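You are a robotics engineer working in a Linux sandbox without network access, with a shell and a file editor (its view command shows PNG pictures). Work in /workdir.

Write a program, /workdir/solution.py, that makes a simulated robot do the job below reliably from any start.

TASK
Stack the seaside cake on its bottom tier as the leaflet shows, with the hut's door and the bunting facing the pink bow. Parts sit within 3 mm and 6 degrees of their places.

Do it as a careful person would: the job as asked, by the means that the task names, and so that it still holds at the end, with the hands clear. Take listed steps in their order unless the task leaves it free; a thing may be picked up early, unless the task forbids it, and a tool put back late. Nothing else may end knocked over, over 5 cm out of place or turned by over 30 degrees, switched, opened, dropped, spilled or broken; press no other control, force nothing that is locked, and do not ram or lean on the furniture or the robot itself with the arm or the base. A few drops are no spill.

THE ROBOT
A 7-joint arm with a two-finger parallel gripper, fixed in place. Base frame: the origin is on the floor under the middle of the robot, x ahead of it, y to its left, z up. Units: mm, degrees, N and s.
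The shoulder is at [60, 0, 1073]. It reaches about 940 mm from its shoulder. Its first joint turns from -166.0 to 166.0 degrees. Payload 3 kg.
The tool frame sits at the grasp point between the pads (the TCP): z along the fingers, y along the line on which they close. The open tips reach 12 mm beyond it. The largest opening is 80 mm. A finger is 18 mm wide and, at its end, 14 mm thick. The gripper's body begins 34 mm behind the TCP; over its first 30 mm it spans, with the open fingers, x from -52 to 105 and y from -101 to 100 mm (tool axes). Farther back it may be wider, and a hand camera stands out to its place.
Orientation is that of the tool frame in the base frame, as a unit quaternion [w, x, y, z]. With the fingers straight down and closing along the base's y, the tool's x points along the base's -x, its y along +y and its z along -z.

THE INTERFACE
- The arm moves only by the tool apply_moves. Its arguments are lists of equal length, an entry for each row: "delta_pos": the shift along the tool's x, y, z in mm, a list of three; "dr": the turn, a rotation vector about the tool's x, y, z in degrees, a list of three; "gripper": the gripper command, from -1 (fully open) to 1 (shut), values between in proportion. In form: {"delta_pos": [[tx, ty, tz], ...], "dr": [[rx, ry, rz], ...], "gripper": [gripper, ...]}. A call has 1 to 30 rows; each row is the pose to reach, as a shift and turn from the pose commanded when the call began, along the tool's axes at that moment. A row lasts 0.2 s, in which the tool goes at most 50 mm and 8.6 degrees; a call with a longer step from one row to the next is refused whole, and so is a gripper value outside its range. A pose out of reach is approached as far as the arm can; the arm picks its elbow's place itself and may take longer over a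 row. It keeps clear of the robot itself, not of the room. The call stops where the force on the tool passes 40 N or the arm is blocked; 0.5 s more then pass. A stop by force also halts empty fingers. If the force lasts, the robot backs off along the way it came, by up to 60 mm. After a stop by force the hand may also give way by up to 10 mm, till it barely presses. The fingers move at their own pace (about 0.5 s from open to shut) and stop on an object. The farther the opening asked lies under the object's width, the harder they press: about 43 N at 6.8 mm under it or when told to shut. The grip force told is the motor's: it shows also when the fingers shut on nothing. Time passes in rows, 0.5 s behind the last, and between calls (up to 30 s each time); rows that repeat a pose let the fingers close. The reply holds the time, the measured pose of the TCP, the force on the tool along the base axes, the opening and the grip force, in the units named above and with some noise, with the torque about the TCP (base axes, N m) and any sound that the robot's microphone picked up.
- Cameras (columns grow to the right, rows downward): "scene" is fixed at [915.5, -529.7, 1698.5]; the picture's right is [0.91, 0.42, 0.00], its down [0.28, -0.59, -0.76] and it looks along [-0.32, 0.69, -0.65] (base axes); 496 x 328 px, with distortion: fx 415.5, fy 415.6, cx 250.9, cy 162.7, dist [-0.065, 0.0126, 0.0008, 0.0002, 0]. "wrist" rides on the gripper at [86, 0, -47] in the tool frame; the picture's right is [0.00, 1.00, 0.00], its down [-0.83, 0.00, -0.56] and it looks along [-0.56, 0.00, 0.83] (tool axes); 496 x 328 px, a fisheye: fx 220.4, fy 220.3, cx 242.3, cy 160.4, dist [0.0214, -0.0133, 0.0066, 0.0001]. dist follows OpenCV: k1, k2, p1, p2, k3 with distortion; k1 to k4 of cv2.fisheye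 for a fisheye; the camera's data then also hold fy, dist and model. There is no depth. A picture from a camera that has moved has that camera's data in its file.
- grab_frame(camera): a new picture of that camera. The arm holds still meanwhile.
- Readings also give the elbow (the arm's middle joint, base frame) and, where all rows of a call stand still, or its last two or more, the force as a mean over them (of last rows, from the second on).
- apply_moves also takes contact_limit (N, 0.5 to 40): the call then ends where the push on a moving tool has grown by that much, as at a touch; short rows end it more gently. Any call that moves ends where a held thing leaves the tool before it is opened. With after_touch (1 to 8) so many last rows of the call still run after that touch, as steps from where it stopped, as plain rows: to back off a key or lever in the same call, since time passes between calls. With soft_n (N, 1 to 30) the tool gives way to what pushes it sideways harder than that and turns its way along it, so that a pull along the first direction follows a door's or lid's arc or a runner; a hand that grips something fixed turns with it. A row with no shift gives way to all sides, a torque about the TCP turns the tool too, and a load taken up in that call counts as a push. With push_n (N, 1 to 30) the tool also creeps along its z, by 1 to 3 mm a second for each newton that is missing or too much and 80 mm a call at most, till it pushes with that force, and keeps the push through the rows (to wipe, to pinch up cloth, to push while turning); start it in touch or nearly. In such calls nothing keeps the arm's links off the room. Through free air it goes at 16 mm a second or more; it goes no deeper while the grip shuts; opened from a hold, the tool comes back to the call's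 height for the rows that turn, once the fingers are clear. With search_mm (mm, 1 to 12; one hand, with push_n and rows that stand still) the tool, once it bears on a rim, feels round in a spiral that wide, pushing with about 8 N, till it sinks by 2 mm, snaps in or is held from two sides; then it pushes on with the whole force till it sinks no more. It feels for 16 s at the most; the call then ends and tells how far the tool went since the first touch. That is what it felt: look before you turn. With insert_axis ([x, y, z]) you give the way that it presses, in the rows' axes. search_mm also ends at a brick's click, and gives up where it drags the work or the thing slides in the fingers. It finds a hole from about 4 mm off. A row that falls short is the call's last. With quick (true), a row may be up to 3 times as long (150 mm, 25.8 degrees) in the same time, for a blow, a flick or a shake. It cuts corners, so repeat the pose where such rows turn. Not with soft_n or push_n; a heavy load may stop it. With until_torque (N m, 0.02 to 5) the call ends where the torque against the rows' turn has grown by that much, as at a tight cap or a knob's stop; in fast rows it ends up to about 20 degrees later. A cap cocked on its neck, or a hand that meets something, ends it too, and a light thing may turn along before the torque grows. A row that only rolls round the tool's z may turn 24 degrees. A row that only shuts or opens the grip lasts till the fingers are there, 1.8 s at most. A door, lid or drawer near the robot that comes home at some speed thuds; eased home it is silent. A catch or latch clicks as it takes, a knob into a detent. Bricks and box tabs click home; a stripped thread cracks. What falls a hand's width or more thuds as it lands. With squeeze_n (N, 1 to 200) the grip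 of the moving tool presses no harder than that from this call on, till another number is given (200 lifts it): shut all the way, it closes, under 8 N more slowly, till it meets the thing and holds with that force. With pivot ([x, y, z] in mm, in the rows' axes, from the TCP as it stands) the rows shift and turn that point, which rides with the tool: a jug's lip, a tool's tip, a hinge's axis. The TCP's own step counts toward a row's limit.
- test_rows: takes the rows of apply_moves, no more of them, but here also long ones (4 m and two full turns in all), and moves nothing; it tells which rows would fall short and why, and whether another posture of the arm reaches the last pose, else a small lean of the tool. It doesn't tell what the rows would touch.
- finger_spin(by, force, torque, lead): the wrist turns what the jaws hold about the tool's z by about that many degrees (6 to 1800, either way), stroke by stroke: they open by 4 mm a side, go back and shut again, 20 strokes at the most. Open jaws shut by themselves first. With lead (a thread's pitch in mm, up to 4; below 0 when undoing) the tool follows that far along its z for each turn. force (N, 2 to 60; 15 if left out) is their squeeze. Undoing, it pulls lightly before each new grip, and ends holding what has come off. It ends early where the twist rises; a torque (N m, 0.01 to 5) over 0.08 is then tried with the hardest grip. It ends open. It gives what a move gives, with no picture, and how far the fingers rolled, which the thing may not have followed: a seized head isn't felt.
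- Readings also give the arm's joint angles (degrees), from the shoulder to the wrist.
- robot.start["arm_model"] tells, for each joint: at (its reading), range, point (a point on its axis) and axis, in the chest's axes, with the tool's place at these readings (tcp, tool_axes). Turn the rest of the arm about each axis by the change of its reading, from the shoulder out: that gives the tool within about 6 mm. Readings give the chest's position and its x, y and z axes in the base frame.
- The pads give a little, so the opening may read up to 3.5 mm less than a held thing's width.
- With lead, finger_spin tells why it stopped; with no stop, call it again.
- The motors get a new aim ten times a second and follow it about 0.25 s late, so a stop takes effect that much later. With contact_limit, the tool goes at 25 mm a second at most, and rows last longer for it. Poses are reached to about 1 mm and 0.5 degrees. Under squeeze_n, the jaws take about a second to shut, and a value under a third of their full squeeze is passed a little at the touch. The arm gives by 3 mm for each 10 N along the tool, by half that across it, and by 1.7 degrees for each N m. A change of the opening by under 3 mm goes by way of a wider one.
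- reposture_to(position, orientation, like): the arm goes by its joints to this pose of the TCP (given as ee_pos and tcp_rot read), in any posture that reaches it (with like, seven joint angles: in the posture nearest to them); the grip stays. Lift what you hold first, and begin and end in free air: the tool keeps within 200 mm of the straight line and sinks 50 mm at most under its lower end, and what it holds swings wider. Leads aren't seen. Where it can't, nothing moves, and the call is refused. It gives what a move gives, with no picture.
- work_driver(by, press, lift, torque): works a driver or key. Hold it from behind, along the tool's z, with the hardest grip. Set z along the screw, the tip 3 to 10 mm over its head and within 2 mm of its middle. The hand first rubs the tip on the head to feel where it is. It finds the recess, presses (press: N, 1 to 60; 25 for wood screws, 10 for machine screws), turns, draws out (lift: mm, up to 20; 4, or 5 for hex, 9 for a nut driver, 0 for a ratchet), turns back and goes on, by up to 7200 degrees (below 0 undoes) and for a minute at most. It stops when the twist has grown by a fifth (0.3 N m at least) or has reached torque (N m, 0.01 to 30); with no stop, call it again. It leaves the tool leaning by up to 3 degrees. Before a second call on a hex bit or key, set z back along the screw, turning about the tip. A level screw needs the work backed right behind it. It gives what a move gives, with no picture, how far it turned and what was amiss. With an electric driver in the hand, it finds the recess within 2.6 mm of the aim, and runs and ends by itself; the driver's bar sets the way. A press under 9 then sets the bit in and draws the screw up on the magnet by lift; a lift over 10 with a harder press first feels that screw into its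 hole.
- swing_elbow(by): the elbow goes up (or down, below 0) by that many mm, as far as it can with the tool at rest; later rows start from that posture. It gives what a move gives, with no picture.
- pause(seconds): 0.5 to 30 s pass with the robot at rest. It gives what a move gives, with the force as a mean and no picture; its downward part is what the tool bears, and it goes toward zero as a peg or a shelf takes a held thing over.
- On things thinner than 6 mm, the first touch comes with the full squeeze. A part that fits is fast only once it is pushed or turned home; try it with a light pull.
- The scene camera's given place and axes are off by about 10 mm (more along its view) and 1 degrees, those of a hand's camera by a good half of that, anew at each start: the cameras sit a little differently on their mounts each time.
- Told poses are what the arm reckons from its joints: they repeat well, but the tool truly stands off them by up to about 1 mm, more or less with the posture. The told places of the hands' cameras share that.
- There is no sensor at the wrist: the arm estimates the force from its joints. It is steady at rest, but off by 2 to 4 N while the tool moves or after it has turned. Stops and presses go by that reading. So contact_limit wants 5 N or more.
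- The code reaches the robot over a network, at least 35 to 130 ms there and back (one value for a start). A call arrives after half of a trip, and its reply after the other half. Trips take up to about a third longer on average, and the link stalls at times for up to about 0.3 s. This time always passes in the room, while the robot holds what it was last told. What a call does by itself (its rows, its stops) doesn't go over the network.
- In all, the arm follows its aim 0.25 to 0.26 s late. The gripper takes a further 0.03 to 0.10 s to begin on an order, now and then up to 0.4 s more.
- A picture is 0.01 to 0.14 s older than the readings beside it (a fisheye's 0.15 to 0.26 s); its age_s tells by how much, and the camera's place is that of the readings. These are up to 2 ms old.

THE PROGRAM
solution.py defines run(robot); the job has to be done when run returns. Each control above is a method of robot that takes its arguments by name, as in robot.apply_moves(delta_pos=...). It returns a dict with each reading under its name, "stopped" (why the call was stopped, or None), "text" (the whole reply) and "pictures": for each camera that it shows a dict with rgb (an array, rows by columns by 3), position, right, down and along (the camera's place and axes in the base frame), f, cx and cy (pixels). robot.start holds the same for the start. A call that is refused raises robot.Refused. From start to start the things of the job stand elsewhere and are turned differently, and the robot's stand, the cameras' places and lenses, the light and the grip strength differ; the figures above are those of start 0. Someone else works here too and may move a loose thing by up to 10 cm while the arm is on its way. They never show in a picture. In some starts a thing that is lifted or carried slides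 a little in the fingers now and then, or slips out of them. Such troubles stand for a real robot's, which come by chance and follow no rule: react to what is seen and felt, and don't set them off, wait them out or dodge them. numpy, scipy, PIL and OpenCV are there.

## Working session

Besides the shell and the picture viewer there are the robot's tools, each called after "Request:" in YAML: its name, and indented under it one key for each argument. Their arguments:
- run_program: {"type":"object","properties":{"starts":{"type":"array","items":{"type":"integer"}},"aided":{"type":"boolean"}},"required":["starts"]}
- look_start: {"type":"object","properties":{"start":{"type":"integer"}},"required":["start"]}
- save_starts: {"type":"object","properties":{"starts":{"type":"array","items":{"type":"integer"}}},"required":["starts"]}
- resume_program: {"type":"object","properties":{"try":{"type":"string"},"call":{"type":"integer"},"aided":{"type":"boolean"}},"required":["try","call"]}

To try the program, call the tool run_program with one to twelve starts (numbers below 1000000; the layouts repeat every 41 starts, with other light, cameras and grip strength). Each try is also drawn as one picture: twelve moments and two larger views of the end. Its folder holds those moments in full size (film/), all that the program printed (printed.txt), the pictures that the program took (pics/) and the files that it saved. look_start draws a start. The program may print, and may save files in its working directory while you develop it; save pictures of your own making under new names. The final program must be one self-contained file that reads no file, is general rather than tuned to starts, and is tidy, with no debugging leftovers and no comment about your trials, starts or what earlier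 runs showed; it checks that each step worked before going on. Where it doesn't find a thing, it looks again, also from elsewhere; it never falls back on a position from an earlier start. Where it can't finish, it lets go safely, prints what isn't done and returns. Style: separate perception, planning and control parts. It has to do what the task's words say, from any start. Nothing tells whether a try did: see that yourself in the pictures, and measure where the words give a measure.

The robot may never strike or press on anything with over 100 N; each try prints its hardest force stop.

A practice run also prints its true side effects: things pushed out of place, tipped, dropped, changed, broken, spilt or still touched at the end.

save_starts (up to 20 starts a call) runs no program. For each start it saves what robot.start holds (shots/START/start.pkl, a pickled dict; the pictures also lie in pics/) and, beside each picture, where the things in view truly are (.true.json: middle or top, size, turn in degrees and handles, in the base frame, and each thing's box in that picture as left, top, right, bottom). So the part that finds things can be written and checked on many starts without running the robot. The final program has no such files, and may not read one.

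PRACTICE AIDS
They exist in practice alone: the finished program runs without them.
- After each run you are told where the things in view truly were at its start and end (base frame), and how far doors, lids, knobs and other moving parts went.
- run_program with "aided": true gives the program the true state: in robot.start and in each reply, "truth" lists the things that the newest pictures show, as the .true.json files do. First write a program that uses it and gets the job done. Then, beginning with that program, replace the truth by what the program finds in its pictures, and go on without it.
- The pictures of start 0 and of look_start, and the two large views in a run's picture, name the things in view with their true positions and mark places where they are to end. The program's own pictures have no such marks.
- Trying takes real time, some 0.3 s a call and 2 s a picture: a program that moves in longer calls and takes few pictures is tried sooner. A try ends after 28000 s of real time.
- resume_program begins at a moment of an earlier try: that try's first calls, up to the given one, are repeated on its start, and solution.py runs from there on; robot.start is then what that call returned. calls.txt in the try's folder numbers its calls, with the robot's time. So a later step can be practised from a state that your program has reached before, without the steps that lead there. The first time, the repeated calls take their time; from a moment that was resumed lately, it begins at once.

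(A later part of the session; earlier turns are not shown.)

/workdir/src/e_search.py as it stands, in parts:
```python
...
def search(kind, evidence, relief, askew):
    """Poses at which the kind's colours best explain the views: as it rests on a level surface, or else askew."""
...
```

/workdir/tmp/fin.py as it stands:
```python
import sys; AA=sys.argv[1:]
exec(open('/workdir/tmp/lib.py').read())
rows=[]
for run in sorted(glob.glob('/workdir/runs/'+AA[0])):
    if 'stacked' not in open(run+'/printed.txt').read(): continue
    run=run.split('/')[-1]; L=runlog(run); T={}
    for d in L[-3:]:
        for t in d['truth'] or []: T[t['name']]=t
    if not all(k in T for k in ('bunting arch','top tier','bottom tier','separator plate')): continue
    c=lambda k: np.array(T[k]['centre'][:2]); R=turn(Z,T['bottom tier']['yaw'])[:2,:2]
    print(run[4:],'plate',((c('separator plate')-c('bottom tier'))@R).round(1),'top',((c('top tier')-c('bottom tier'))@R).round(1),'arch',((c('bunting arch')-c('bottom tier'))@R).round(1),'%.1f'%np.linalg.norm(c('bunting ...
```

View /workdir/runs/059_start404/film.png

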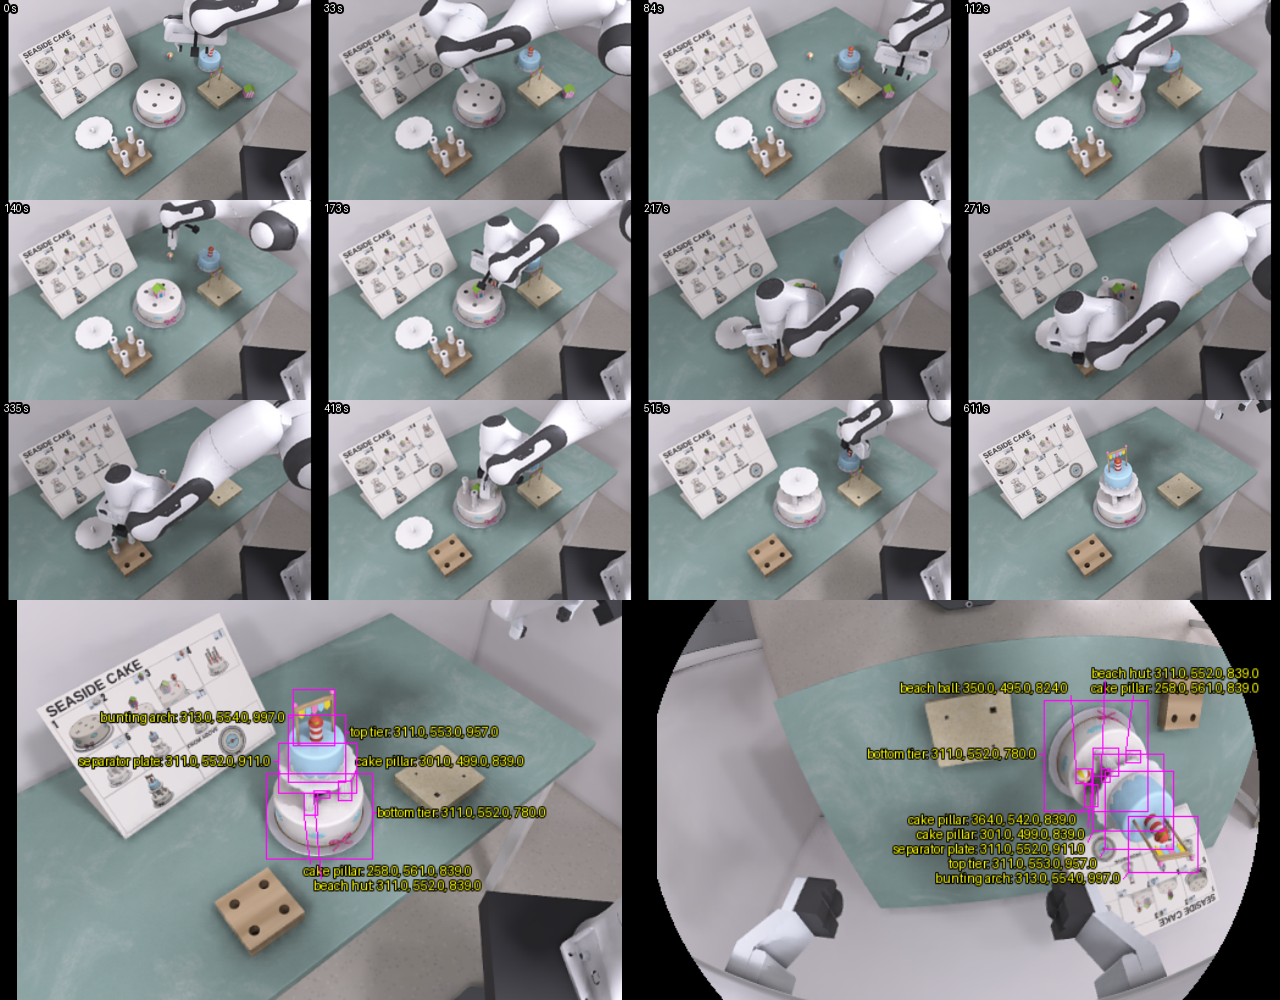

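```bash
cd /workdir && tail -n 12 runs/059_start404/trace.txt | cut -c1-190; echo; tail -n 7 runs/059_start414/trace.txt | cut -c1-190; grep -n "ARCH_PLAY" src/*.py; grep -n "class Seat" -A48 src/f_plan.py; sed -n 60,195p src/c_things.py
```

```text
 517.5 picked top tier v 52 w 21.6
 523.6 sight 53 hand [ 0.3  1.8 -0.1  0.1  0.1  0.3] 0.85 base [-0.4  1.1  0.   0.2] 0.59 w 21.6 ERR [-2.1 -1.3  1. ] y0 t1
 526.2 sight 54 hand [ 0.2  0.4 -0.2 -0.   0.1 -0. ] 0.84 base [ 0.1 -0.4  0.  -0.1] 0.53 w 21.6 ERR [-2.3 -1.   1.3] y-0 t1
 534.1 press 41.5 12 False went 36.6 side [-0.2 -0.2] [0.9, -0.1, 0.2]
 538.9 released top tier v 55 [ 0.1  0.2 -0.   0.1  0.   0.3] 0.73 ERR [-1.1 -1.2  1.8] y-0 t0
 550.7 locate bunting arch [56, 57] True p[448.3 327.2 745. ] y-45.7 t2.5 0.73 ERR [0.1 0.4 0.6] y-1 t2 0.6s
 550.7 transfer bunting arch (np.float64(1.8), 4, 'lean 2/0', 'seat') 0.5s
 570.6 picked bunting arch v 58 w 4.5
 577.5 sight 59 hand [ 0.5  2.1 -0.3  0.9 -0.2  0.6] 0.80 base [-0.6  0.7 -0.   0.1] 0.73 w 4.5 ERR [-1.5 -0.9  1.6] y-0 t0
 580.1 sight 60 hand [ 0.2  0.1 -0.3  0.  -0.  -0. ] 0.81 base [-0.1 -0.1 -0.  -0.1] 0.74 w 4.5 ERR [-1.5 -1.2  1. ] y0 t0
 588.3 press 28 8 False went 23.2 side [0.5 0. ] [-0.2, -0.5, -1.3]
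 593.5 released bunting arch v 61 [ 0.6 -0.3 -0.  -2.3  0.  -0.4] 0.75 ERR [-1.2 -0.8  2.6] y-0 t3

 520.1 transfer bunting arch (np.float64(0.8), 4, 'lean 2/0', 'seat') 0.6s
 536.6 picked bunting arch v 58 w 4.5
 545.3 posture True [  35.    2.    0.  114.    0.   65. -125.] [  10.    2.   26.  114.   -1.   65. -124.] None
 546.9 sight 59 hand [ 0.3 -0.4 -0.  -0.1  0.1 -0. ] 0.85 base [ 0.2  0.5 -0.   0.2] 0.84 w 4.5 ERR [-0.1  0.1  0.2] y-0 t0
 549.4 sight 60 hand [ 0.3  0.   0.1 -0.  -0.   0.1] 0.86 base [-0.4  0.1 -0.   0. ] 0.84 w 4.5 ERR [0.6 0.1 0.6] y0 t0
 560.6 press 28 8 True went 24.4 side [0.3 0.5] [0.4, 0.6, 0.1]
 566.2 released bunting arch v 61 [-0.3  0.3 -0.   2.6  0.  -0.1] 0.80 ERR [1.3 0.5 1.8] y0 t3
src/c_things.py:168:ARCH_PLAY = 2.3  # how far the arch can lean either way in its holes
src/e_search.py:262:        return max((pose @ turn(X, lean) for lean in np.linspace(-ARCH_PLAY, ARCH_PLAY, 5)),
src/h_job.py:417:        lean = turn(X, np.clip(-2 * aside, -ARCH_PLAY / 2, ARCH_PLAY / 2))
147:class Seat:
148-    """A part's place in the cake, given in the frame of the base that bears it."""
149-    kind: Kind
150-    tier: Thing
151-    base: Thing
152-    local: np.ndarray
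153-    filled: Thing = None
154-
155-    @property
156-    def depth(self):
157-        return self.kind.peg
158-
159-    @property
160-    def pose(self):
161-        return nearest_turn(self.base.pose, self.tier.pose, self.base.kind.period) @ self.local
162-
163-    def poses(self):
164-        return [self.pose @ turn(Z, angle) for angle in np.arange(0, 360, self.kind.period)]
165-
166-    def holds(self, thing):
167-        off = difference(self.pose, nearest_turn(thing.pose, self.pose, self.kind.period))
168-        any_turn = self.kind in (BALL, PILLAR)
169-        return np.linalg.norm(off[:3]) < 4 and np.linalg.norm(off[3:5]) < 6 and (any_turn or abs(off[5]) < 5)
170-
171-
172-@dataclass(eq=False)
173-class Rest:
174-    """A place where a part can be left for a while, and how deep it sinks in there."""
175-    kind: Kind
176-    pose: np.ndarray
177-    depth: float
178-    base = None
179-
180-    def poses(self):
181-        return [self.pose]
182-
183-
184-def leeway(seat):
185-    """How far above its place a part may be let go."""
186-    return 1 if seat.depth else 5
187-
188-
189-def recipe(scene):
190-    """The leaflet's places, in the order of its steps."""
191-    bases = [scene.tier, *scene.all(PLATE), *scene.all(TOP_TIER)]
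192-    return [Seat(kind, scene.tier, base, local) for base in bases for kind, local in base.kind.sockets]
193-
194-
195-def crowding(relief, shoulder, point):

def top_tier_shape():
    tower = np.linspace((12, 62.2), (10.1, 96.3), 5)
    solids = [Solid(lathe(tower[k:k + 2], sides=24), "white" if k % 2 else "red") for k in range(4)]
    solids += [Solid(cake(50, 0, 62.2, 6, 48), "sky", 0.7), Solid(lathe([(13, 96.3), (13, 99.3)], sides=24), "red"),
               Solid(lathe([(7.2, 99.3), (7.2, 106.3)], sides=16), "yellow", 0.5),
               Solid(lathe([(9.1, 106.3), (0, 112)], sides=16), "red")]
    return Shape(solids, [Mark(circle(2.6, (x, 0, 62.2), 16), Z, 5) for x in (-34, 34)])


def arch_shape():
    solids = [Solid(box((-34, 34), (-2.25, 2.25), (92.4, 99.9)), "wood")]
    for x in (-34, 34):
        solids += [Solid(lathe([(2.4, 2), (2.4, 102)], x, sides=16), "wood"), Solid(sphere(4, (x, 0, 105.2)), "pink"),
                   Solid(lathe([(1.2, 0), (2.4, 2), (1, 10)], x, sides=16), "wood", 6)]
    flag = np.array([(-5.65, 92.4), (5.65, 92.4), (5.65, 79.6), (0, 72.2), (-5.65, 79.6)])
    solids += [Solid(prism(flag + (x, 0), (-0.4, 0.4)), colour, 0.5)
               for x, colour in zip(range(-24, 25, 12), ["yellow", "blue", "pink", "blue", "yellow"])]
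    return Shape(solids)


def leaflet_shape():
    page = prism([(-96.5, 0), (54, 265.5), (56, 265.5), (-94.5, 0)], (-210, 210))[:, [1, 0, 2]]
    return Shape([Solid(page), Solid(page + 2 * Y, "wood", weight=0)], step=8)


FINGER = Shape([Solid(box((-10, 10), (0, 15), (-13, 13))),
                Solid(np.vstack([box((-10, 10), (2, 20), (-8,)), box((-12, 12), (14, 42), (-34,))]))], step=5)
PALM = Shape([Solid(np.vstack([box((-21, 21), (-99, 99), (-34,)), box((-23, 23), (-102, 102), (-44, -100))]))], step=20)


@dataclass
class Grip:
    """The tool's pose in a part's frame, the part's width there, and how unwelcome that hold is."""
    pose: np.ndarray
    width: float
    cost: float


def grips(point, width, azimuths, leans, cost=0.0, short=0.0, frame=np.eye(4)):
    """Holds round a point of a part; short keeps the fingers back by that much."""
    return [Grip(frame @ tool_pose(point, azimuth, lean) @ shift(z=-short), width, cost)
            for azimuth in azimuths for lean in leans]


def either_way(first, last):
    return [sign * lean for sign in (-1, 1) for lean in range(first, last + 1, 6)]


def tip_grips(x, z, width, cost):
    """Holds on a flat part that reach its middle plane with just the lowest corner of the fingertips."""
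    return [grip for lean in either_way(42, 138) for grip in
            grips((x, 0, z), width, (90, 270), (lean,), cost, short=12 + 9 / abs(np.tan(np.radians(lean))))]


def tilted(degrees, rolls):
    """What points up in a part's frame when it lies tilted that far, on each of these sides."""
    return [(turn(Z, roll) @ turn(Y, degrees))[:3, 2] for roll in rolls]


ALL_ROUND = range(0, 360, 15)
ANY_LEAN = range(-90, 91, 6)


@dataclass(eq=False)
class Kind:
    name: str
    shape: Shape
    period: float = 360.0  # the turn about its z after which it fits its place again
    peg: float = 0.0  # how deep it sinks into its place
    grips: list = field(default_factory=list)
    lying: list = field(default_factory=list)
    wobble: float = 3.0  # how far its tilt may differ from that of the nearest way to rest
    squeeze: float = 20.0  # how hard it is held, in N
    sockets: list = field(default_factory=list)  # the kinds that it bears, and where


HUT = Kind("beach hut", hut_shape(), 360, 16,
           grips((0, 0, 42), 32, (0, 180), ANY_LEAN) + grips((0, 0, 50.8), 44, (90, 270), ANY_LEAN, cost=4)
           + grips((0, 0, 58), 35, (0, 180), ANY_LEAN, cost=4)
           + grips((0, 0, 29), 36, (90, 270), either_way(54, 90), short=6)
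           + grips((0, 0, 4), 9.4, range(0, 360, 90), either_way(90, 132), cost=6, short=3),
           tilted(83, (0, 180)) + tilted(86, (90, 270)) + tilted(138.7, (0, 180)))
BALL = Kind("beach ball", ball_shape(), 15, 18, grips((0, 0, BALL_MIDDLE), 28, ALL_ROUND, ANY_LEAN, short=5)
            + grips((0, 0, BALL_MIDDLE), 28, ALL_ROUND, ANY_LEAN, cost=4, short=7.5),
            tilted(70, range(0, 180, 30)) + tilted(100, range(0, 180, 45)), wobble=15, squeeze=10)
PILLAR = Kind("cake pillar", pillar_shape(), 15, 38, grips((0, 0, 109), 25, ALL_ROUND, ANY_LEAN)
              + grips((0, 0, 109), 25, (0, 180), ANY_LEAN, cost=1, short=7)
              + grips((0, 0, 74), 19.2, (0, 180), either_way(60, 120), cost=3, short=6)
              + grips((0, 0, 18), 17.4, (0, 180), either_way(78, 132), cost=6, short=6), tilted(90.5, (0,)))
ARCH = Kind("bunting arch", arch_shape(), 180, 20, grips((0, 0, 97), 4, (0, 180), range(-30, 31, 6)),
            tilted(89, (90, 270)))
TOP_TIER = Kind("top tier", top_tier_shape(), 180, 33.5, grips((0, 0, 83), 21.5, ALL_ROUND, range(-66, 67, 6))
                + grips((-31, 0, 0), 62, (90, 270), range(-48, 49, 6), cost=6, short=36, frame=turn(Y, 90)),
                tilted(90, (0,)), sockets=[(ARCH, shift(z=62.2 - ARCH.peg))])
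PLATE = Kind("separator plate", plate_shape(), 22.5, 9, grips((0, 0, 32), 12, ALL_ROUND, range(-42, 43, 6))
             + grips((0, 0, 37), 12, ALL_ROUND, (-48, -42, -36), cost=5, short=6),
             sockets=[(TOP_TIER, shift(z=13.5))])
TIER = Kind("bottom tier", tier_shape(),
            sockets=[(HUT, shift(z=TIER_TOP - HUT.peg)), (BALL, shift(*BALL_HOLE, TIER_TOP - BALL.peg)),
                     *[(PILLAR, shift(x, y, TIER_TOP - PILLAR.peg)) for x, y in PILLAR_HOLES], (PLATE, shift(z=148.3))])
FOAM = Kind("foam block", Shape([Solid(box((-75, 75), (-65, 65), (0, 24.5)), "foam")], step=4), 180,
            sockets=[(ARCH, turn(Z, side) @ shift(y=38.3, z=4)) for side in (0, 180)])
RACK = Kind("pillar block", Shape([Solid(box((-58, 58), (-58, 58), (0, 30.5)), "wood")], step=4), 90,
            sockets=[(PILLAR, shift(x, y, 4)) for x in (-32, 32) for y in (-32, 32)])
LEAFLET = Kind("leaflet", leaflet_shape())
PARTS = (HUT, BALL, PILLAR, PLATE, TOP_TIER, ARCH)
ROUND = (BALL, PILLAR, PLATE, TOP_TIER)
ARCH_PLAY = 2.3  # how far the arch can lean either way in its holes
FALLEN_ARCH_GRIPS = (tip_grips(0, 76, 72.8, 0) + tip_grips(0, 45, 72.8, 3) + tip_grips(0, 20, 72.8, 6)
                     + [grip for x in (-34, 34) for z in (20, 50) for grip in tip_grips(x, z, 4.8, 12)])


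def nearest_rest(kind, pose):
    """What would point up in the part's frame if it settled from this pose on a level surface."""
    ups = [Z] + [turn(Z, roll)[:3, :3] @ up for up in kind.lying for roll in range(0, 360, 3 if kind in ROUND else 360)]
    return max(ups, key=lambda up: up @ pose[2, :3])


@dataclass(eq=False)
class Thing:
    kind: Kind
    pose: np.ndarray = None  # None while it isn't known

    @property
    def middle(self):
        return carry(self.pose, self.kind.shape.centre[None])[0]

    @property
    def tilt(self):
        return angle_between(self.pose[:3, 2], Z)

    @property
    def flat(self):
        """Whether it lies so low that the fingertips must graze the table to get at it."""
        return self.kind is ARCH and self.tilt > 45
```

```bash
cd /workdir && OMP_NUM_THREADS=1 python3 tmp/fin.py '0[45]*' > tmp/fin.txt; wc -l tmp/fin.txt; python3 - <<'EOF'
import re,collections
d=collections.Counter(); t=collections.Counter(); o=collections.Counter()
for l in open('/workdir/tmp/fin.txt'):
    m=re.search(r'\] ([\d.]+) on top ([\d.]+) tilt (\d+)',l)
    d[m[1]]+=1; o[m[2]]+=1; t[m[3]]+=1
print(sorted(d.items())); print(sorted(o.items())); print(sorted(t.items()))
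EOF
grep -E "\] (2\.[5-9]|3\.)[0-9]* on" tmp/fin.txt
```

```text
71 tmp/fin.txt
[('0.0', 8), ('1.0', 23), ('1.4', 20), ('2.0', 5), ('2.2', 13), ('2.8', 2)]
[('0.0', 11), ('1.0', 20), ('1.4', 26), ('2.0', 5), ('2.2', 8), ('2.8', 1)]
[('0', 10), ('1', 31), ('2', 22), ('3', 8)]
start380 plate [ 0.7 -0.7] top [ 0.1 -1.4] arch [ 0.1 -2.8] 2.8 on top 1.4 tilt 1 yaw 0.0
start404 plate [0. 0.] top [-0.8  0.6] arch [-0.5  2.8] 2.8 on top 2.2 tilt 3 yaw 0.0
```

```bash
cd /workdir && cat src/a_geom.py && sed -n 1,6p src/b_shapes.py && sed -n 27,142p src/b_shapes.py
```

```text
"""Stacks the seaside cake as its leaflet shows: hut, ball, four pillars, separator plate, top tier, bunting arch.

Perception fits models of the things to the hand camera's pictures. Planning picks grips and routes that keep clear
of what was seen. Control seats each part by touch, checks it by sight, and looks again after any setback.
"""
import itertools
from collections import Counter
from contextlib import suppress
from dataclasses import dataclass, field

import cv2
import numpy as np
from scipy.optimize import least_squares
from scipy.spatial import ConvexHull
from scipy.spatial.transform import Rotation

# ----------------------------------------------------------------------------
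# Geometry (poses are 4 x 4 matrices; mm and degrees)
# ----------------------------------------------------------------------------

X, Y, Z = np.eye(3)


def shift(x=0.0, y=0.0, z=0.0):
    pose = np.eye(4)
    pose[:3, 3] = x, y, z
    return pose


def turn(axis, degrees=1.0):
    pose = np.eye(4)
    pose[:3, :3] = Rotation.from_rotvec(np.asarray(axis, float) * degrees, degrees=True).as_matrix()
    return pose


def nudge(six):
    """The pose made of a shift (first three) and a rotation vector (last three)."""
    return shift(*six[:3]) @ turn(six[3:])


def nudges(sixes):
    poses = np.tile(np.eye(4), (len(sixes), 1, 1))
    poses[:, :3, :3], poses[:, :3, 3] = Rotation.from_rotvec(sixes[:, 3:], degrees=True).as_matrix(), sixes[:, :3]
    return poses


def swing(start, end):
    """The shortest turn that takes one direction to another."""
    return turn(unit(np.cross(start, end)), angle_between(start, end))


def difference(a, b):
    """The nudge that takes pose a to pose b, in the axes of a."""
    step = inverse(a) @ b
    return np.r_[step[:3, 3], Rotation.from_matrix(step[:3, :3]).as_rotvec(degrees=True)]


def inverse(pose):
    return np.linalg.inv(pose)


def carry(pose, points):
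    """Points moved by a pose, or by each of a stack of poses."""
    return points @ np.swapaxes(pose[..., :3, :3], -1, -2) + pose[..., None, :3, 3]


def unit(vectors):
    return vectors / (np.linalg.norm(vectors, axis=-1, keepdims=True) + 1e-12)


def heading(vector):
    return np.degrees(np.arctan2(vector[1], vector[0]))


def angle_between(a, b):
    return np.degrees(np.arccos(np.clip(np.sum(unit(a) * unit(b), axis=-1), -1, 1)))


def wrap(degrees, period=360.0):
    return (degrees + period / 2) % period - period / 2


def tool_pose(position, azimuth, lean=0.0):
    """Fingers pointing down, leant towards the azimuth; the camera rides on the opposite side."""
    return shift(*position) @ turn(Z, azimuth) @ turn(Y, 180 - lean)


def nearest_turn(pose, like, period):
    """The pose, turned about its own z by whole periods so that it points most nearly like another."""
    spin = heading(pose[:3, :3].T @ like[:3, 0])
    return pose @ turn(Z, spin - wrap(spin, period))

# ----------------------------------------------------------------------------
# Models: every thing is a union of convex solids, with marks drawn on them
# ----------------------------------------------------------------------------

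# log(red / green) and log(blue / green) in white light, how far blur may fade them, and their spread
    return np.array(list(itertools.product(xs, ys, zs)), float)


def prism(outline, ys):
    """Corners of an (x, z) outline drawn out along y."""
    return np.array([(x, y, z) for x, z in outline for y in ys], float)


def sphere(radius, centre, longitudes=range(0, 360, 30), rings=7):
    down, around = np.meshgrid(np.linspace(0, np.pi, rings), np.radians(list(longitudes)))
    rays = np.stack([np.sin(down) * np.cos(around), np.sin(down) * np.sin(around), np.cos(down)], -1)
    return np.asarray(centre) + radius * rays.reshape(-1, 3)


def spread_out(points, count):
    """Picks points so that each is as far as can be from those before it."""
    picks, gaps = [], np.full(len(points), np.inf)
    for _ in range(count):
        picks.append(gaps.argmax())
        gaps = np.minimum(gaps, np.sum((points - points[picks[-1]]) ** 2, axis=1))
    return picks


class Solid:
    def __init__(self, corners, colour="white", weight=1.0):
        """The weight is how much the solid's edges count when it is fitted to a picture."""
        self.hull = ConvexHull(corners)
        self.planes = np.unique(self.hull.equations.round(5) + 0.0, axis=0)
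        self.corners = corners[self.hull.vertices]
        self.centre = (self.corners.min(0) + self.corners.max(0)) / 2
        self.radius = np.linalg.norm(self.corners - self.centre, axis=1).max()
        self.colour, self.weight = COLOUR_INDEX[colour], weight

    def edges(self):
        """Each edge's ends and the normals of the two faces that meet in it."""
        normals = self.hull.equations[:, :3]
        for i, (triangle, neighbours) in enumerate(zip(self.hull.simplices, self.hull.neighbors)):
            for k, j in enumerate(neighbours):
                if j > i and normals[i] @ normals[j] < 0.99999:
                    yield *self.hull.points[np.delete(triangle, k)], normals[i], normals[j], self.weight

    def distance(self, points):
        """A lower bound of the distance to the solid, negative inside."""
        return (points @ self.planes[:, :3].T + self.planes[:, 3]).max(-1)

    def hits(self, eye, rays):
        """How far from the eye each ray enters the solid; infinite for those that pass it."""
        depths = np.full(len(rays), np.inf)
        towards = self.centre - eye
        near = np.flatnonzero(np.maximum(rays @ towards, 0) ** 2 >= towards @ towards - self.radius ** 2)
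        if len(near):
            slope = rays[near] @ self.planes[:, :3].T + 1e-9
            crossing = -(self.planes[:, :3] @ eye + self.planes[:, 3] + 0.15) / slope
            enter, leave = np.where(slope < 0, crossing, 0).max(1), np.where(slope > 0, crossing, np.inf).min(1)
            depths[near] = np.where(enter < leave, enter, np.inf)
        return depths


@dataclass
class Mark:
    """A closed line on a face: the rim of a hole, or a painted patch."""
    outline: np.ndarray
    normal: np.ndarray
    weight: float = 1.0
    colour: str = ""

    def edges(self):
        for a, b in zip(self.outline, np.roll(self.outline, -1, axis=0)):
            yield a, b, self.normal, self.normal, self.weight


class Shape:
    """Solids and marks, sampled along their edges and over their surface."""

    def __init__(self, solids, marks=(), step=1.5):
        self.solids, self.marks, self.step = solids, marks, step
        self.corners = np.vstack([solid.corners for solid in solids])
        self.corners = self.corners[ConvexHull(self.corners).vertices]
        self.centre = (self.corners.min(0) + self.corners.max(0)) / 2
        self.radius = np.linalg.norm(self.corners - self.centre, axis=1).max()
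        self._sample_edges()
        self._sample_surface()

    def distance(self, points):
        return np.min([solid.distance(points) for solid in self.solids], axis=0)

    def _sample_edges(self):
        rows = []
        for source in [*self.solids, *self.marks]:
            for a, b, first, second, weight in source.edges():
                length = np.linalg.norm(b - a)
                count = max(1, round(length / self.step))
                rows += [np.r_[a + (b - a) * (k + 0.5) / count, unit(b - a), first, second,
                               weight * length / count / self.step, isinstance(source, Mark)] for k in range(count)]
        rows = np.array(rows)
        rows = rows[(self.distance(rows[:, :3]) > -0.15) & (rows[:, 12] > 0)]
        self.edge_points, self.tangents, self.first, self.second = np.split(rows[:, :12], 4, axis=1)
        self.edge_weights, self.drawn = rows[:, 12], rows[:, 13] > 0
        self.sharp = self.drawn | (np.sum(self.first * self.second, axis=1) < 0.8)

    def _sample_surface(self, count=400):
        random = np.random.default_rng(0)
        faces = np.vstack([solid.hull.points[solid.hull.simplices] for solid in self.solids])
        normals = np.vstack([solid.hull.equations[:, :3] for solid in self.solids])
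        colours = np.concatenate([[solid.colour] * len(solid.hull.simplices) for solid in self.solids])
        areas = np.linalg.norm(np.cross(faces[:, 1] - faces[:, 0], faces[:, 2] - faces[:, 0]), axis=1)
        picks = random.choice(len(faces), 10 * count, p=areas / areas.sum())
        points = np.einsum("nk,nkd->nd", random.dirichlet(np.ones(3), len(picks)), faces[picks])
        bare = np.flatnonzero(self.distance(points + 0.3 * normals[picks]) > 0.1)
        bare = bare[spread_out((points + 0.04 * self.radius * normals[picks])[bare], count)]
        self.skin, self.skin_normals, self.skin_colours = points[bare], normals[picks[bare]], colours[picks[bare]]
        for mark in self.marks:
            if mark.colour:
                near = (self.skin > mark.outline.min(0) - 0.7 * np.abs(mark.normal)).all(1) \
                    & (self.skin < mark.outline.max(0) + 0.7 * np.abs(mark.normal)).all(1)
                self.skin_colours[near] = COLOUR_INDEX[mark.colour]
```

```bash
cd /workdir && sed -n 1,146p src/f_plan.py; echo ......; sed -n 195,530p src/f_plan.py
```

```text
# ----------------------------------------------------------------------------
# Planning: postures, clearance, routes and grasps
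# ----------------------------------------------------------------------------

class Kinematics:
    """The arm's joints as the robot describes them; works on stacks of postures."""

    def __init__(self, start):
        model = start["arm_model"]
        chest = shift(*start["chest position"])
        chest[:3, :3] = np.array(start["chest axes"]).T
        self.zero = np.array(model["at"])
        self.low, self.high = np.array(model["range"]).T + [[10], [-10]]
        self.low[4], self.high[4] = -110, 110  # no flipped wrist
        self.allow_straight(elbow=False, wrist=False)
        self.points = carry(chest, np.array(model["point"]))
        self.axes = unit(np.array(model["axis"]) @ chest[:3, :3].T)
        tool = shift(*model["tcp"])
        tool[:3, :3] = Rotation.from_matrix(np.array(model["tool_axes"]).T).as_matrix()
        self.tool = chest @ tool
        self.shoulder = self.points[0]

    def allow_straight(self, elbow, wrist):
        """Sets whether these joints may be stretched all but straight."""
        self.low[3], self.low[5] = 31 if elbow else 42, -15 if wrist else 12

    def forward(self, joints):
        """Tool poses, and a point on each joint's axis and that axis."""
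        count = len(joints)
        rot, pos = np.tile(np.eye(3), (count, 1, 1)), np.zeros((count, 3))
        points, axes = np.empty((count, 7, 3)), np.empty((count, 7, 3))
        angles = np.radians(joints - self.zero)[:, :, None, None]
        for i, (point, axis) in enumerate(zip(self.points, self.axes)):
            points[:, i], axes[:, i] = rot @ point + pos, rot @ axis
            cross = np.cross(np.eye(3), axis)
            rot = rot @ (np.eye(3) + np.sin(angles[:, i]) * cross + (1 - np.cos(angles[:, i])) * cross @ cross)
            pos = points[:, i] - rot @ point
        links = np.tile(np.eye(4), (count, 1, 1))
        links[:, :3, :3], links[:, :3, 3] = rot, pos
        return links @ self.tool, points, axes

    def _first_guess(self, poses):
        joints = np.tile([0.0, 15, 0, 95, 0, 70, 0], (len(poses), 1))
        joints[:, 0] = heading((poses[:, :3, 3] - 200 * poses[:, :3, 2] - self.shoulder).T)
        across = np.einsum("nij,ni->jn", self.forward(joints)[0][:, :3, :3], poses[:, :3, 0])
        joints[:, 6] = heading(across)
        return joints

    def solve(self, poses, seeds=None):
        """Postures with the elbow up (or near the seeds), and how many degrees each has to spare."""
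        joints = self._first_guess(poses) if seeds is None else np.array(seeds, float)
        free, busy = [0, 1, 3, 4, 5, 6], np.arange(len(poses))
        for _ in range(30):
            tools, points, axes = self.forward(joints[busy])
            turns = Rotation.from_matrix(poses[busy, :3, :3] @ np.swapaxes(tools[:, :3, :3], 1, 2)).as_rotvec()
            misses = np.c_[(poses[busy, :3, 3] - tools[:, :3, 3]) / 300, turns]
            slopes = np.concatenate([np.cross(axes, tools[:, None, :3, 3] - points) / 300, axes], -1)[:, free]
            steps = np.linalg.solve(slopes @ np.swapaxes(slopes, 1, 2) + 1e-3 * np.eye(6), slopes @ misses[..., None])
            steps = np.degrees(steps[..., 0])
            joints[np.ix_(busy, free)] += steps / np.maximum(1, np.abs(steps).max(1, keepdims=True) / 20)
            joints[:, 3] = np.maximum(joints[:, 3], self.low[3] - 8)
            busy = busy[np.abs(misses).max(1) > 1e-4]
            if not len(busy):
                break
        if seeds is None:
            middle = (self.low[6] + self.high[6]) / 2
            joints[:, 6] = middle + wrap(joints[:, 6] - middle)
        spare = np.minimum(joints - self.low, self.high - joints).min(1)
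        spare[busy] = -90
        return joints, spare


def shell(step, *clouds):
    """Points some step apart on the convex hull of the clouds, its corners among them."""
    hull = ConvexHull(np.vstack(clouds))
    faces = hull.points[hull.simplices]
    count = int(2 * np.ptp(hull.points, axis=0).max() / step)
    shares = np.array([(i, j, count - i - j) for i in range(count + 1) for j in range(count + 1 - i)]) / count
    points = (shares @ faces).reshape(-1, 3)
    points = points[np.argsort(-np.linalg.norm(points - points.mean(0), axis=1))]
    return points[np.unique(points // step, axis=0, return_index=True)[1]]


# The hand in the tool's frame: body, box on its back, camera, the camera's stalk, handle and wrist.
HAND_POINTS = np.vstack([
    shell(7, box((-21, 21), (-99, 99), (-34,)), box((-23, 23), (-102, 102), (-44,)),
          box((-32, 32), (-104, 104), (-100,))),
    shell(7, box((-52, -28), (-17, 17), (-84, -45))), shell(7, box((72, 108), (-16, 16), (-88, -46))),
    shell(9, box((28,), (-7, 7), (-100, -82)), box((75,), (-7, 7), (-84, -66))),
    shell(12, box((-37, 37), (-90, 0), (-152, -108)), box((-10, 10), (104,), (-128, -100))),
    shell(12, circle(47, (0, 0, -102)), circle(47, (0, 0, -160)), circle(54, (0, 0, -175)), circle(54, (0, 0, -290)))])
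FINGER_POINTS = np.vstack([shell(4, box((-9, 9), (0, 14), (-8, 12))),
                           shell(4, box((-9, 9), (6, 15), (-8,)), box((-11, 11), (12, 27), (-34, -25)))])
# The forearm from the wrist's middle, with z along it and y along the wrist's hinge.
FOREARM_OFFSET = 80.0
FOREARM_POINTS = shell(14, sphere(58, (0, 0, 0)), sphere(54, (0, FOREARM_OFFSET, 0)),
                       sphere(62, (0, 0, -250)), sphere(62, (0, 0, -340)))
MAST, MAST_ROOM = np.array([-135.0, 175.0]), 90.0  # the mast on the robot's own stand, and the berth to give it


def finger_points(opening):
    one = FINGER_POINTS + Y * opening / 2
    return np.vstack([one, one * (1, -1, 1)])


def jaw_room(width):
    """How far the jaws open to come round a part of this width."""
    return min(width + 20, 80)


class Relief:
    """How high the table and the things on it reach, over a grid round the robot."""
    CELL, CELLS = 2.0, 1200

    def __init__(self, table, things):
        self.table, self.heights = table, np.full((self.CELLS, self.CELLS), table, np.float32)
        self._grown = {}
        for thing in things:
            for solid in thing.kind.shape.solids:
                self._add(solid, thing.pose)

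    def _cells(self, points):
        return np.clip(np.rint(points[..., :2] / self.CELL).astype(int) + self.CELLS // 2, 0, self.CELLS - 1)

    def _add(self, solid, pose):
        cells = self._cells(carry(pose, solid.corners))
        window = tuple(map(slice, np.maximum(cells.min(0) - 1, 0), np.minimum(cells.max(0) + 2, self.CELLS)))
        places = (np.moveaxis(np.mgrid[window], 0, -1) - self.CELLS // 2) * self.CELL
        planes = solid.planes @ inverse(pose)
        rise = np.where(np.abs(planes[:, 2]) < 1e-4, 1e-4, planes[:, 2])
        levels = -(places @ planes[:, :2].T + planes[:, 3] - 1.0) / rise
        top, bottom = levels[..., rise > 0].min(-1), levels[..., rise < 0].max(-1)
        self.heights[window] = np.maximum(self.heights[window], np.where(top > bottom, top - 1.0, 0))

    def gaps(self, points, around=0.0):
        """How far the points are above all that stands within a distance of them."""
        if around not in self._grown:
            size = 2 * round(around / self.CELL) + 1
            self._grown[around] = cv2.dilate(self.heights, cv2.getStructuringElement(cv2.MORPH_ELLIPSE, (size, size)))
        cells = self._cells(points)
        return points[..., 2] - self._grown[around][cells[..., 0], cells[..., 1]]


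@dataclass(eq=False)
......
def crowding(relief, shoulder, point):
    """How hard it is to work at a point: for what stands round it, and for its distance."""
    around = np.vstack([circle(radius, point) for radius in (30, 60, 90, 120)])
    heights = np.minimum(point[2] - relief.gaps(around) - relief.table, 100)
    return heights.mean() + max(0, np.linalg.norm((point - shoulder)[:2]) - 680) / 5


def free_spots(scene, thing, shoulder):
    """Places on the table with room for the thing, the easiest first."""
    relief, ticks = scene.relief(thing), np.arange(-600, 601, 40)
    spots = box(ticks, ticks, (0,)) + scene.tier.pose[:3, 3]
    edge = 100 if thing.kind in (PILLAR, TOP_TIER, PLATE) else 70
    spots = spots[(scene.beyond_table(spots) < -edge) & (relief.gaps(spots, thing.kind.shape.radius + 15) > -3)]
    return np.array(sorted(spots, key=lambda spot: crowding(relief, shoulder, spot))[:60])


def upright_rests(scene, thing, spots):
    """Groups of rests, a group for each place, where the part can stand: on the table or in a pillar's hole."""
    kind, places = thing.kind, []
    if kind in (PLATE, TOP_TIER):
        places = [(shift(*spot), 0) for spot in spots[spread_out(spots[:30], 6)]]
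    elif kind in (HUT, BALL):
        relief = scene.relief(thing)
        holes = [scene.tier.pose @ shift(x, y, TIER_TOP - kind.peg) for x, y in PILLAR_HOLES]
        places = [(hole, kind.peg) for hole in holes if relief.gaps(hole[:3, 3], 20) > -kind.peg - 3]
    return [[Rest(kind, pose @ turn(Z, angle), depth) for angle in ALL_ROUND] for pose, depth in places]


def lying_rests(thing, spots):
    """Rests at which the part lies on the table, on the side that is lowest now."""
    flat = swing(thing.pose[:3, :3] @ nearest_rest(thing.kind, thing.pose), Z) @ shift(*-thing.middle) @ thing.pose
    flat = shift(z=-carry(flat, thing.kind.shape.corners)[:, 2].min()) @ flat
    return [Rest(thing.kind, shift(*spot) @ turn(Z, angle) @ flat, 0) for spot in spots for angle in range(0, 360, 30)]


def holds_from_above(thing, table):
    """The thing's grips that keep the hand above it and off the table, each with its whole cost; cheapest first."""
    kind = thing.kind
    spin = turn(Z, heading(thing.pose[2, :2]) if kind in ROUND and thing.tilt > 3 else 0)
    if kind is BALL:
        spin = spin @ shift(z=BALL_MIDDLE) @ turn(Y, thing.tilt) @ shift(z=-BALL_MIDDLE)
    offered = FALLEN_ARCH_GRIPS if thing.flat else kind.grips
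    holds = spin @ np.array([grip.pose for grip in offered])
    tools, leans = thing.pose @ holds, angle_between(holds[:, :3, 2], -Z)
    askew = np.abs(holds[:, 2, 1]) * (kind is BALL)  # a finger would near the ball's stick
    costs = [grip.cost for grip in offered] + leans / 10 + 20 * np.abs(tools[:, 2, 1]) + 10 * askew
    usable = (tools[:, 2, 2] < -0.3) & (askew < 0.6) & (carry(tools, HAND_POINTS[::9])[..., 2].min(1) > table + 5)
    return [Grip(holds[i], offered[i].width, costs[i]) for i in np.argsort(costs) if usable[i]]


def keeps_off(frames, body, relief, margin):
    """At which of the frames the body's points stay a margin away from everything."""
    free = np.ones(len(frames), bool)
    for stride in (45, 9, 1):
        free[free] = relief.gaps(carry(frames[free], body[::stride]), max(margin, 4)).min(1, initial=np.inf) > margin
    return free


def hand_clear(tools, relief, opening, margin):
    free = keeps_off(tools, finger_points(opening), relief, margin / 2 if margin < 20 else margin)
    free[free] = keeps_off(tools[free], HAND_POINTS, relief, margin)
    return free


def room_to_let_go(tool, relief, width):
    """Whether the hand touches nothing as it opens at this pose and draws back."""
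    tools = np.array([tool @ shift(z=-back) for back in (0, 15, 30, 45)])
    return relief.gaps(carry(tools, np.vstack([HAND_POINTS, finger_points(width + 10)]))).min() > 0


def shoves(scene, thing, relief):
    """Shifts along which the thing can slide without meeting anything; none if it is in a hole or up on the cake."""
    shape, found = thing.kind.shape, []
    points = carry(thing.pose, shape.skin - 3 * shape.skin_normals)  # shrunk, for it may touch its neighbours
    if np.percentile(relief.gaps(points), 2) < -8 or points[:, 2].min() > scene.table + 40:
        return found
    for angle, length in itertools.product(ALL_ROUND, (20, 40, 70, 105, 140)):
        shove = length * turn(Z, angle)[:3, 0]
        passed = np.linspace(points, points + shove, length // 10 + 1)
        if relief.gaps(passed[1:]).min() > -3 and scene.beyond_table(passed[-1]).max() < -18 \
                and scene.beyond_table((thing.middle + shove)[None])[0] < -45:
            found.append(shove)
    return found


def pushers(thing, shove):
    """Poses from which the shut fingers can give the thing that shove, and how unwelcome each is."""
    points, way = carry(thing.pose, thing.kind.shape.skin) - thing.middle, unit(shove)
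    across, floor, starts, costs = np.cross(Z, way), points[:, 2].min(), [], []
    asides = np.array([0, -0.3, 0.3, -0.6, 0.6]) * thing.kind.shape.radius
    for height, aside in itertools.product((3,) if thing.flat else (4, 14, 30, 68), asides):
        met = points[(np.abs(points @ across - aside) < 10) & (points[:, 2] > floor + height + 3 * (not thing.flat))]
        along = np.sort(met @ way)
        for rear in along[np.diff(along, prepend=-np.inf) > 35] if len(met) > 3 else []:
            starts.append(thing.middle + (rear - 19) * way + aside * across + (floor + height + 12) * Z)
            costs.append(height / 10 + abs(aside) / 3)
    attitudes = box(ALL_ROUND, range(-60, 61, 15), (0, -15, 15))
    tools = np.array([tool_pose((0, 0, (abs(lean) + 2 * abs(roll)) / 12), azimuth, lean) @ turn(X, roll)
                      for azimuth, lean, roll in attitudes])
    tools = np.array([shift(*start) @ tools for start in starts]).reshape(-1, 4, 4)
    return tools, np.add.outer(costs, np.abs(attitudes[:, 1:]).sum(1) / 10).ravel()


def draggers(thing, relief, shoulder):
    """Poses from which the shut fingers can be pressed on the thing's level top, and how unwelcome each is."""
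    inwards, spots, costs = unit((shoulder - thing.middle) * (1, 1, 0)), [], []
    for share in (0, 0.15, 0.3, 0.4, 0.48, 0.56):
        patch = circle(5, thing.middle + share * thing.kind.shape.radius * inwards, 8)
        heights = patch[:, 2] - relief.gaps(patch)
        if np.ptp(heights) < 3 and 10 < heights.min() - relief.table < 70:
            spots.append((*patch.mean(0)[:2], heights.max() + 5))
            costs.append(20 * share)  # pressed near its edge, the thing tips and jams
    attitudes = box(heading(inwards) + np.arange(-60, 61, 15), range(0, 73, 4), (0,))
    tools = np.array([tool_pose((0, 0, 0), azimuth, -lean) @ shift(9, 0, -12) for azimuth, lean, _ in attitudes])
    tools = np.array([shift(*spot) @ tools for spot in spots]).reshape(-1, 4, 4)
    return tools, np.add.outer(costs, attitudes[:, 1] / 10).ravel()


class Planner:
    APPROACH, EASY_REACH = 70.0, 890.0

    def __init__(self, start):
        self.kinematics = Kinematics(start)

    def mast_gaps(self, joints):
        tools, points, _ = self.kinematics.forward(joints)
        body = np.hstack([carry(tools, HAND_POINTS[::40]), np.linspace(points[:, 3], points[:, 4], 8, axis=1)])
        return np.linalg.norm(body[..., :2] - MAST, axis=-1).min(1)

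    def way_round_mast(self, joints):
        """Runs of postures that get the forearm off the mast; from behind it: swung away, stretched, brought round."""
        _, (points,), (axes,) = self.kinematics.forward(joints[None])
        elbow, forearm = points[3], points[4] + FOREARM_OFFSET * axes[5]
        if not heading(forearm - elbow) > heading(MAST - elbow[:2]) > 0:
            near = self.mast_gaps(joints[None])[0] < MAST_ROOM + 30
            return [self._between(joints, joints - (12, 0, 0, 0, 0, 0, 0))] if near else []
        away = joints + (30, 0, 0, -20, 0, 0, 0)
        stations = np.array([joints, away, (*away[:3], 50, *away[4:]), (away[0], -40, 0, 50, 0, 30, away[6]),
                             (45, -20, 0, 125, 0, 70, 45)])
        return [self._between(start, goal) for start, goal in zip(stations, stations[1:])]

    def clear(self, joints, relief, opening, margin, load=None, mast_room=MAST_ROOM):
        """Which postures keep the hand, its load and the forearm a margin away from everything."""
        tools, points, axes = self.kinematics.forward(joints)
        forearms = np.tile(np.eye(4), (len(joints), 1, 1))
        forearms[:, :3] = np.stack([np.cross(axes[:, 5], axes[:, 4]), axes[:, 5], axes[:, 4], points[:, 4]], -1)
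        free = hand_clear(tools, relief, opening, margin) & keeps_off(forearms, FOREARM_POINTS, relief, max(margin, 12))
        free &= self.mast_gaps(joints) > mast_room
        return free if load is None else free & keeps_off(tools, load, relief, margin)

    def rate(self, poses, relief, opening, moves=()):
        """A cost for working at each pose; infinite where it can't be done.

        moves: pairs of a motion in the base frame and one in the tool's that must be possible from there too.
        """
        costs, live = np.full(len(poses), np.inf), np.flatnonzero(hand_clear(poses, relief, opening, 4))
        if not len(live):
            return costs
        joints, spare = self.kinematics.solve(poses[live])
        for before, after in [(np.eye(4), np.eye(4)), *moves]:
            live, joints, spare = live[spare > 0], joints[spare > 0], spare[spare > 0]
            if not len(live):
                return costs
            moved, left = self.kinematics.solve(before @ poses[live] @ after, joints)
            spare = np.where(self.clear(moved, relief, opening, 4), np.minimum(spare, left), -90)
        tight = sum(~self.clear(joints, relief, opening, margin) * 1.5 for margin in (8, 14))
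        costs[live] = np.where(spare > 0, tight + np.maximum(0, 20 - spare) / 8, np.inf)
        return costs

    def viewpoint(self, poses, costs, relief):
        """The cheapest of these poses that is in reach and in free air, or None."""
        joints, spare = self.kinematics.solve(poses)
        costs = np.where((spare > 3) & self.clear(joints, relief, 80, 24), costs, np.inf)
        return poses[costs.argmin()] if np.isfinite(costs.min()) else None

    def overview(self, azimuth, reach, height, lean, relief):
        """A pose near the wished one, which is given by its azimuth, distance and height from the shoulder."""
        changes = box(range(-12, 13, 4), (0, 60, 120), (0, 60, 120))
        poses = [tool_pose(self.kinematics.shoulder + out * turn(Z, aside)[:3, 0] + up * Z, aside, lean)
                 for aside, out, up in changes + (azimuth, reach, height)]
        return self.viewpoint(np.array(poses), np.abs(changes) @ (1 / 4, 1 / 50, 1 / 50), relief)

    def close_view(self, mount, target, wish, relief, screens):
        """A pose from which the camera has a clear sight of the target, near a wished (azimuth, lean, distance)."""
        changes = box(range(-60, 61, 12), range(-24, 25, 12), (0, 40, 90, 160))
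        poses = np.array([tool_pose((0, 0, 0), azimuth, lean) for azimuth, lean, _ in changes + wish])
        cameras, distances = poses @ mount, changes[:, 2:] + wish[2]
        eyes = target - distances * cameras[:, :3, 2]
        poses[:, :3, 3] = eyes - cameras[:, :3, 3]
        hidden = np.mean([screens.gaps(np.linspace(target, eyes, 30)[3:], room).min(0) < 0 for room in (4, 16)], 0)
        return self.viewpoint(poses, np.abs(changes) @ (1 / 12, 1 / 12, 1 / 40) + 6 * hidden, relief)

    def placings(self, holds, seats, relief, width):
        """For each hold (the tool's pose in the part's frame): the least cost of seating it, the seat and the pose."""
        kind = seats[0].kind
        options = [(seat, pose) for seat in seats for pose in seat.poses()]
        tools = shift(z=leeway(seats[0])) @ np.array([pose for _, pose in options])[None] @ holds[:, None]
        moves = [(np.eye(4), shift(z=-45)), (shift(z=seats[0].depth + 30), np.eye(4))]
        if kind is PLATE and seats[0].base:
            moves += [(seats[0].pose @ turn(Z, angle) @ inverse(seats[0].pose), np.eye(4)) for angle in (-45, 45)]
        costs = self.rate(tools.reshape(-1, 4, 4), relief, width + 10, moves).reshape(len(holds), -1)
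        if seats[0].base:
            costs -= [np.linalg.norm(pose[:3, 3] - self.kinematics.shoulder) / 30 for _, pose in options]
            costs += 7 * np.maximum(-holds[:, 2, :1] - 0.3, 0)  # a camera under the hand can't look into the hole
        if kind is ARCH:  # it looks alike from behind, but keeps its front if it can
            costs[:, 1:] += 30
        return [(row.min(), *options[row.argmin()]) for row in costs]

    def takings(self, grips, poses, relief):
        """The cost of taking a part with each grip (columns) from each of the poses (rows)."""
        costs, widths = np.zeros((len(poses), len(grips))), np.array([grip.width for grip in grips])
        moves = [(np.eye(4), shift(z=-self.APPROACH)), (shift(z=45), np.eye(4))]
        for width in set(widths):
            tools = np.array(poses)[:, None] @ np.array([grip.pose for grip in grips if grip.width == width])
            rated = self.rate(tools.reshape(-1, 4, 4), relief, jaw_room(width), moves)
            costs[:, widths == width] = rated.reshape(len(poses), -1)
        return costs + [grip.cost for grip in grips]

    def grasps(self, thing, relief):
        """The grips with which the thing can be taken, cheapest first."""
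        grips = holds_from_above(thing, relief.table)
        costs = self.takings(grips, [thing.pose], relief)[0]
        return [Grip(grips[i].pose, grips[i].width, costs[i]) for i in np.argsort(costs) if np.isfinite(costs[i])]

    def grasp_for(self, grips, seats, relief):
        """The best of the grips that also serves to seat the part, or None."""
        size = max(2, 600 // sum(len(seat.poses()) for seat in seats))
        for batch in (grips[first:first + size] for first in range(0, len(grips), size)):
            holds, width = np.array([grip.pose for grip in batch]), max(grip.width for grip in batch)
            rated = self.placings(holds, seats, relief, width)
            totals = [grip.cost + cost for grip, (cost, _, _) in zip(batch, rated)]
            if np.isfinite(min(totals)):
                return batch[np.argmin(totals)]
        return None

    def transfer(self, scene, thing, seats):
        """A grip for the thing (or None), and the groups of places to try with it, one after another.

        Where no grip serves for the seats, it serves for a rest from which they are one or two more grips away.
        """
        kind, relief = thing.kind, scene.relief(thing)
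        self.kinematics.allow_straight(elbow=False, wrist=thing.flat)  # a flat part needs the hand leant far out
        if not self.grasps(thing, relief) and np.linalg.norm(thing.middle - self.kinematics.shoulder) > self.EASY_REACH:
            self.kinematics.allow_straight(elbow=True, wrist=True)
        grips, spots = self.grasps(thing, relief), free_spots(scene, thing, self.kinematics.shoulder)
        back = [Rest(kind, thing.pose, max(0, -relief.gaps(carry(thing.pose, kind.shape.corners)).min()))]
        stands = upright_rests(scene, thing, spots)
        lying = self._handiest(lying_rests(thing, spots), relief) if grips and thing.tilt > 45 else []
        goals = []
        for group in [seats, *stands, *lying] if grips else []:
            grip = self.grasp_for(grips, group, relief)
            if grip or group in stands:
                onward = group is seats or self._leads_to(goals, group[0], relief)
                if grip and onward:
                    return grip, [group, back, *stands, *lying]
                goals += [group] * onward
            goals = goals or [seats]
        return None, []

    def _handiest(self, rests, relief):
        """Those lying rests, each as a group, from which the part can best be taken so as to stand it up."""
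        probes = holds_from_above(Thing(rests[0].kind, rests[0].pose), relief.table)[:32:4]
        costs = self.takings(probes, [rest.pose for rest in rests], relief).min(1)
        return [[rests[i]] for i in np.argsort(costs, kind="stable")[:60] if np.isfinite(costs[i])]

    def _leads_to(self, goals, rest, relief):
        grips = self.grasps(Thing(rest.kind, rest.pose), relief)
        return any(self.grasp_for(grips, goal, relief) for goal in goals)

    def rake(self, scene, thing):
        """A stroke of the shut fingers that brings a thing into the open or into reach, or None.

        It is given by its start, its shift, and whether the fingers bear on the thing's top rather than push its side.
        """
        others, everything, shoulder = scene.relief(thing), scene.relief(), self.kinematics.shoulder
        grips, distance = holds_from_above(thing, scene.table), np.linalg.norm(thing.middle - shoulder)
        options = [shove for shove in shoves(scene, thing, others)
                   if np.linalg.norm(thing.middle + shove - shoulder) < max(self.EASY_REACH, distance - 10)]
        if not options:
            return None
        rolls = thing.kind in ROUND and thing.tilt > 45
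        takings = self.takings(grips[::len(grips) // 80 + 1], [shift(*shove) @ thing.pose for shove in options], others)
        costs = -8 * np.log(np.isfinite(takings).sum(1) + 0.1)
        costs += [crowding(others, shoulder, thing.middle + shove) + np.linalg.norm(shove) / 30
                  + 8 * rolls * np.linalg.norm(np.cross(thing.pose[:3, 2], unit(shove))) for shove in options]
        drags = [draggers(thing, everything, shoulder)] if distance > self.EASY_REACH - 50 and not rolls else []
        for shove in np.array(options)[np.argsort(costs)]:
            for starts in [pushers(thing, shove), *drags]:
                on_top = any(starts is drag for drag in drags)
                stroke = shove if on_top else shove + 7 * unit(shove)
                start = self._best_start(*starts, stroke, everything, others)
                if start is not None:
                    return start, stroke, on_top
        return None

    def _best_start(self, tools, costs, stroke, everything, others):
        """The cheapest of these poses that the hand can be lowered to and make the stroke from, or None."""
        usable = hand_clear(shift(*stroke) @ tools, others, 0, 4)
        tools, costs = tools[usable], costs[usable]
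        costs += self.rate(tools, everything, 0, [(shift(z=45), np.eye(4))])
        tools, costs = tools[np.isfinite(costs)], costs[np.isfinite(costs)]
        moves = [(shift(*stroke * share), np.eye(4)) for share in (0.25, 0.5, 0.75, 1)]
        costs += self.rate(tools, others, 0, [*moves, (shift(*stroke + 45 * Z), np.eye(4))])
        return tools[costs.argmin()] if np.isfinite(costs).any() else None

    def route(self, start, goal, relief, opening, load=None):
        """Postures from start to goal that rise as far as is needed to pass over things; None if there is no way."""
        def free(postures, margin):
            return self.clear(postures, relief, opening, margin, load, mast_room)

        mast_room = min(MAST_ROOM, self.mast_gaps(np.array([start, goal])).min() - 15)
        pairs = itertools.product(self._exits(start, free), self._exits(goal, free))
        for (_, first), (_, second) in sorted(pairs, key=lambda pair: pair[0][0] + pair[1][0]):
            middle = self._between(first, second)
            if free(middle, 20).all():
                return np.vstack([self._between(start, first), middle[1:], self._between(second, goal)[1:]])
        return None

    def _exits(self, joints, free):
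        """Postures in free air above a posture, each with its distance."""
        tool = self.kinematics.forward(joints[None])[0][0]
        inwards = unit((self.kinematics.shoulder - tool[:3, 3]) * (1, 1, 0))
        rises, pulls = (0, 25, 50, 80, 120, 170, 230, 300), (0, 0.3, 0.8)
        offsets = np.unique([rise * (Z + pull * inwards) for rise in rises for pull in pulls], axis=0)
        raised, spare = self.kinematics.solve(np.array([shift(*offset) @ tool for offset in offsets]),
                                              np.tile(joints, (len(offsets), 1)))
        usable = (spare > min(0, spare[np.argmin(offsets[:, 2])]) - 4) & free(raised, 20)
        return [(np.linalg.norm(offset), posture) for offset, posture in zip(offsets[usable], raised[usable])
                if not offset[:2].any() or free(self._between(joints, posture)[1:], 8).all()]

    def _between(self, start, goal):
        """Postures along a straight way of the joints, some 20 mm or 4 degrees of the tool apart."""
        tools = self.kinematics.forward(np.linspace(start, goal, 9))[0]
        steps = np.array([difference(a, b) for a, b in zip(tools, tools[1:])])
        longest = max(np.linalg.norm(steps[:, :3], axis=1).max() / 22, np.linalg.norm(steps[:, 3:], axis=1).max() / 4)
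        return np.linspace(start, goal, int(np.ceil(8 * longest - 0.01)) + 1)
```

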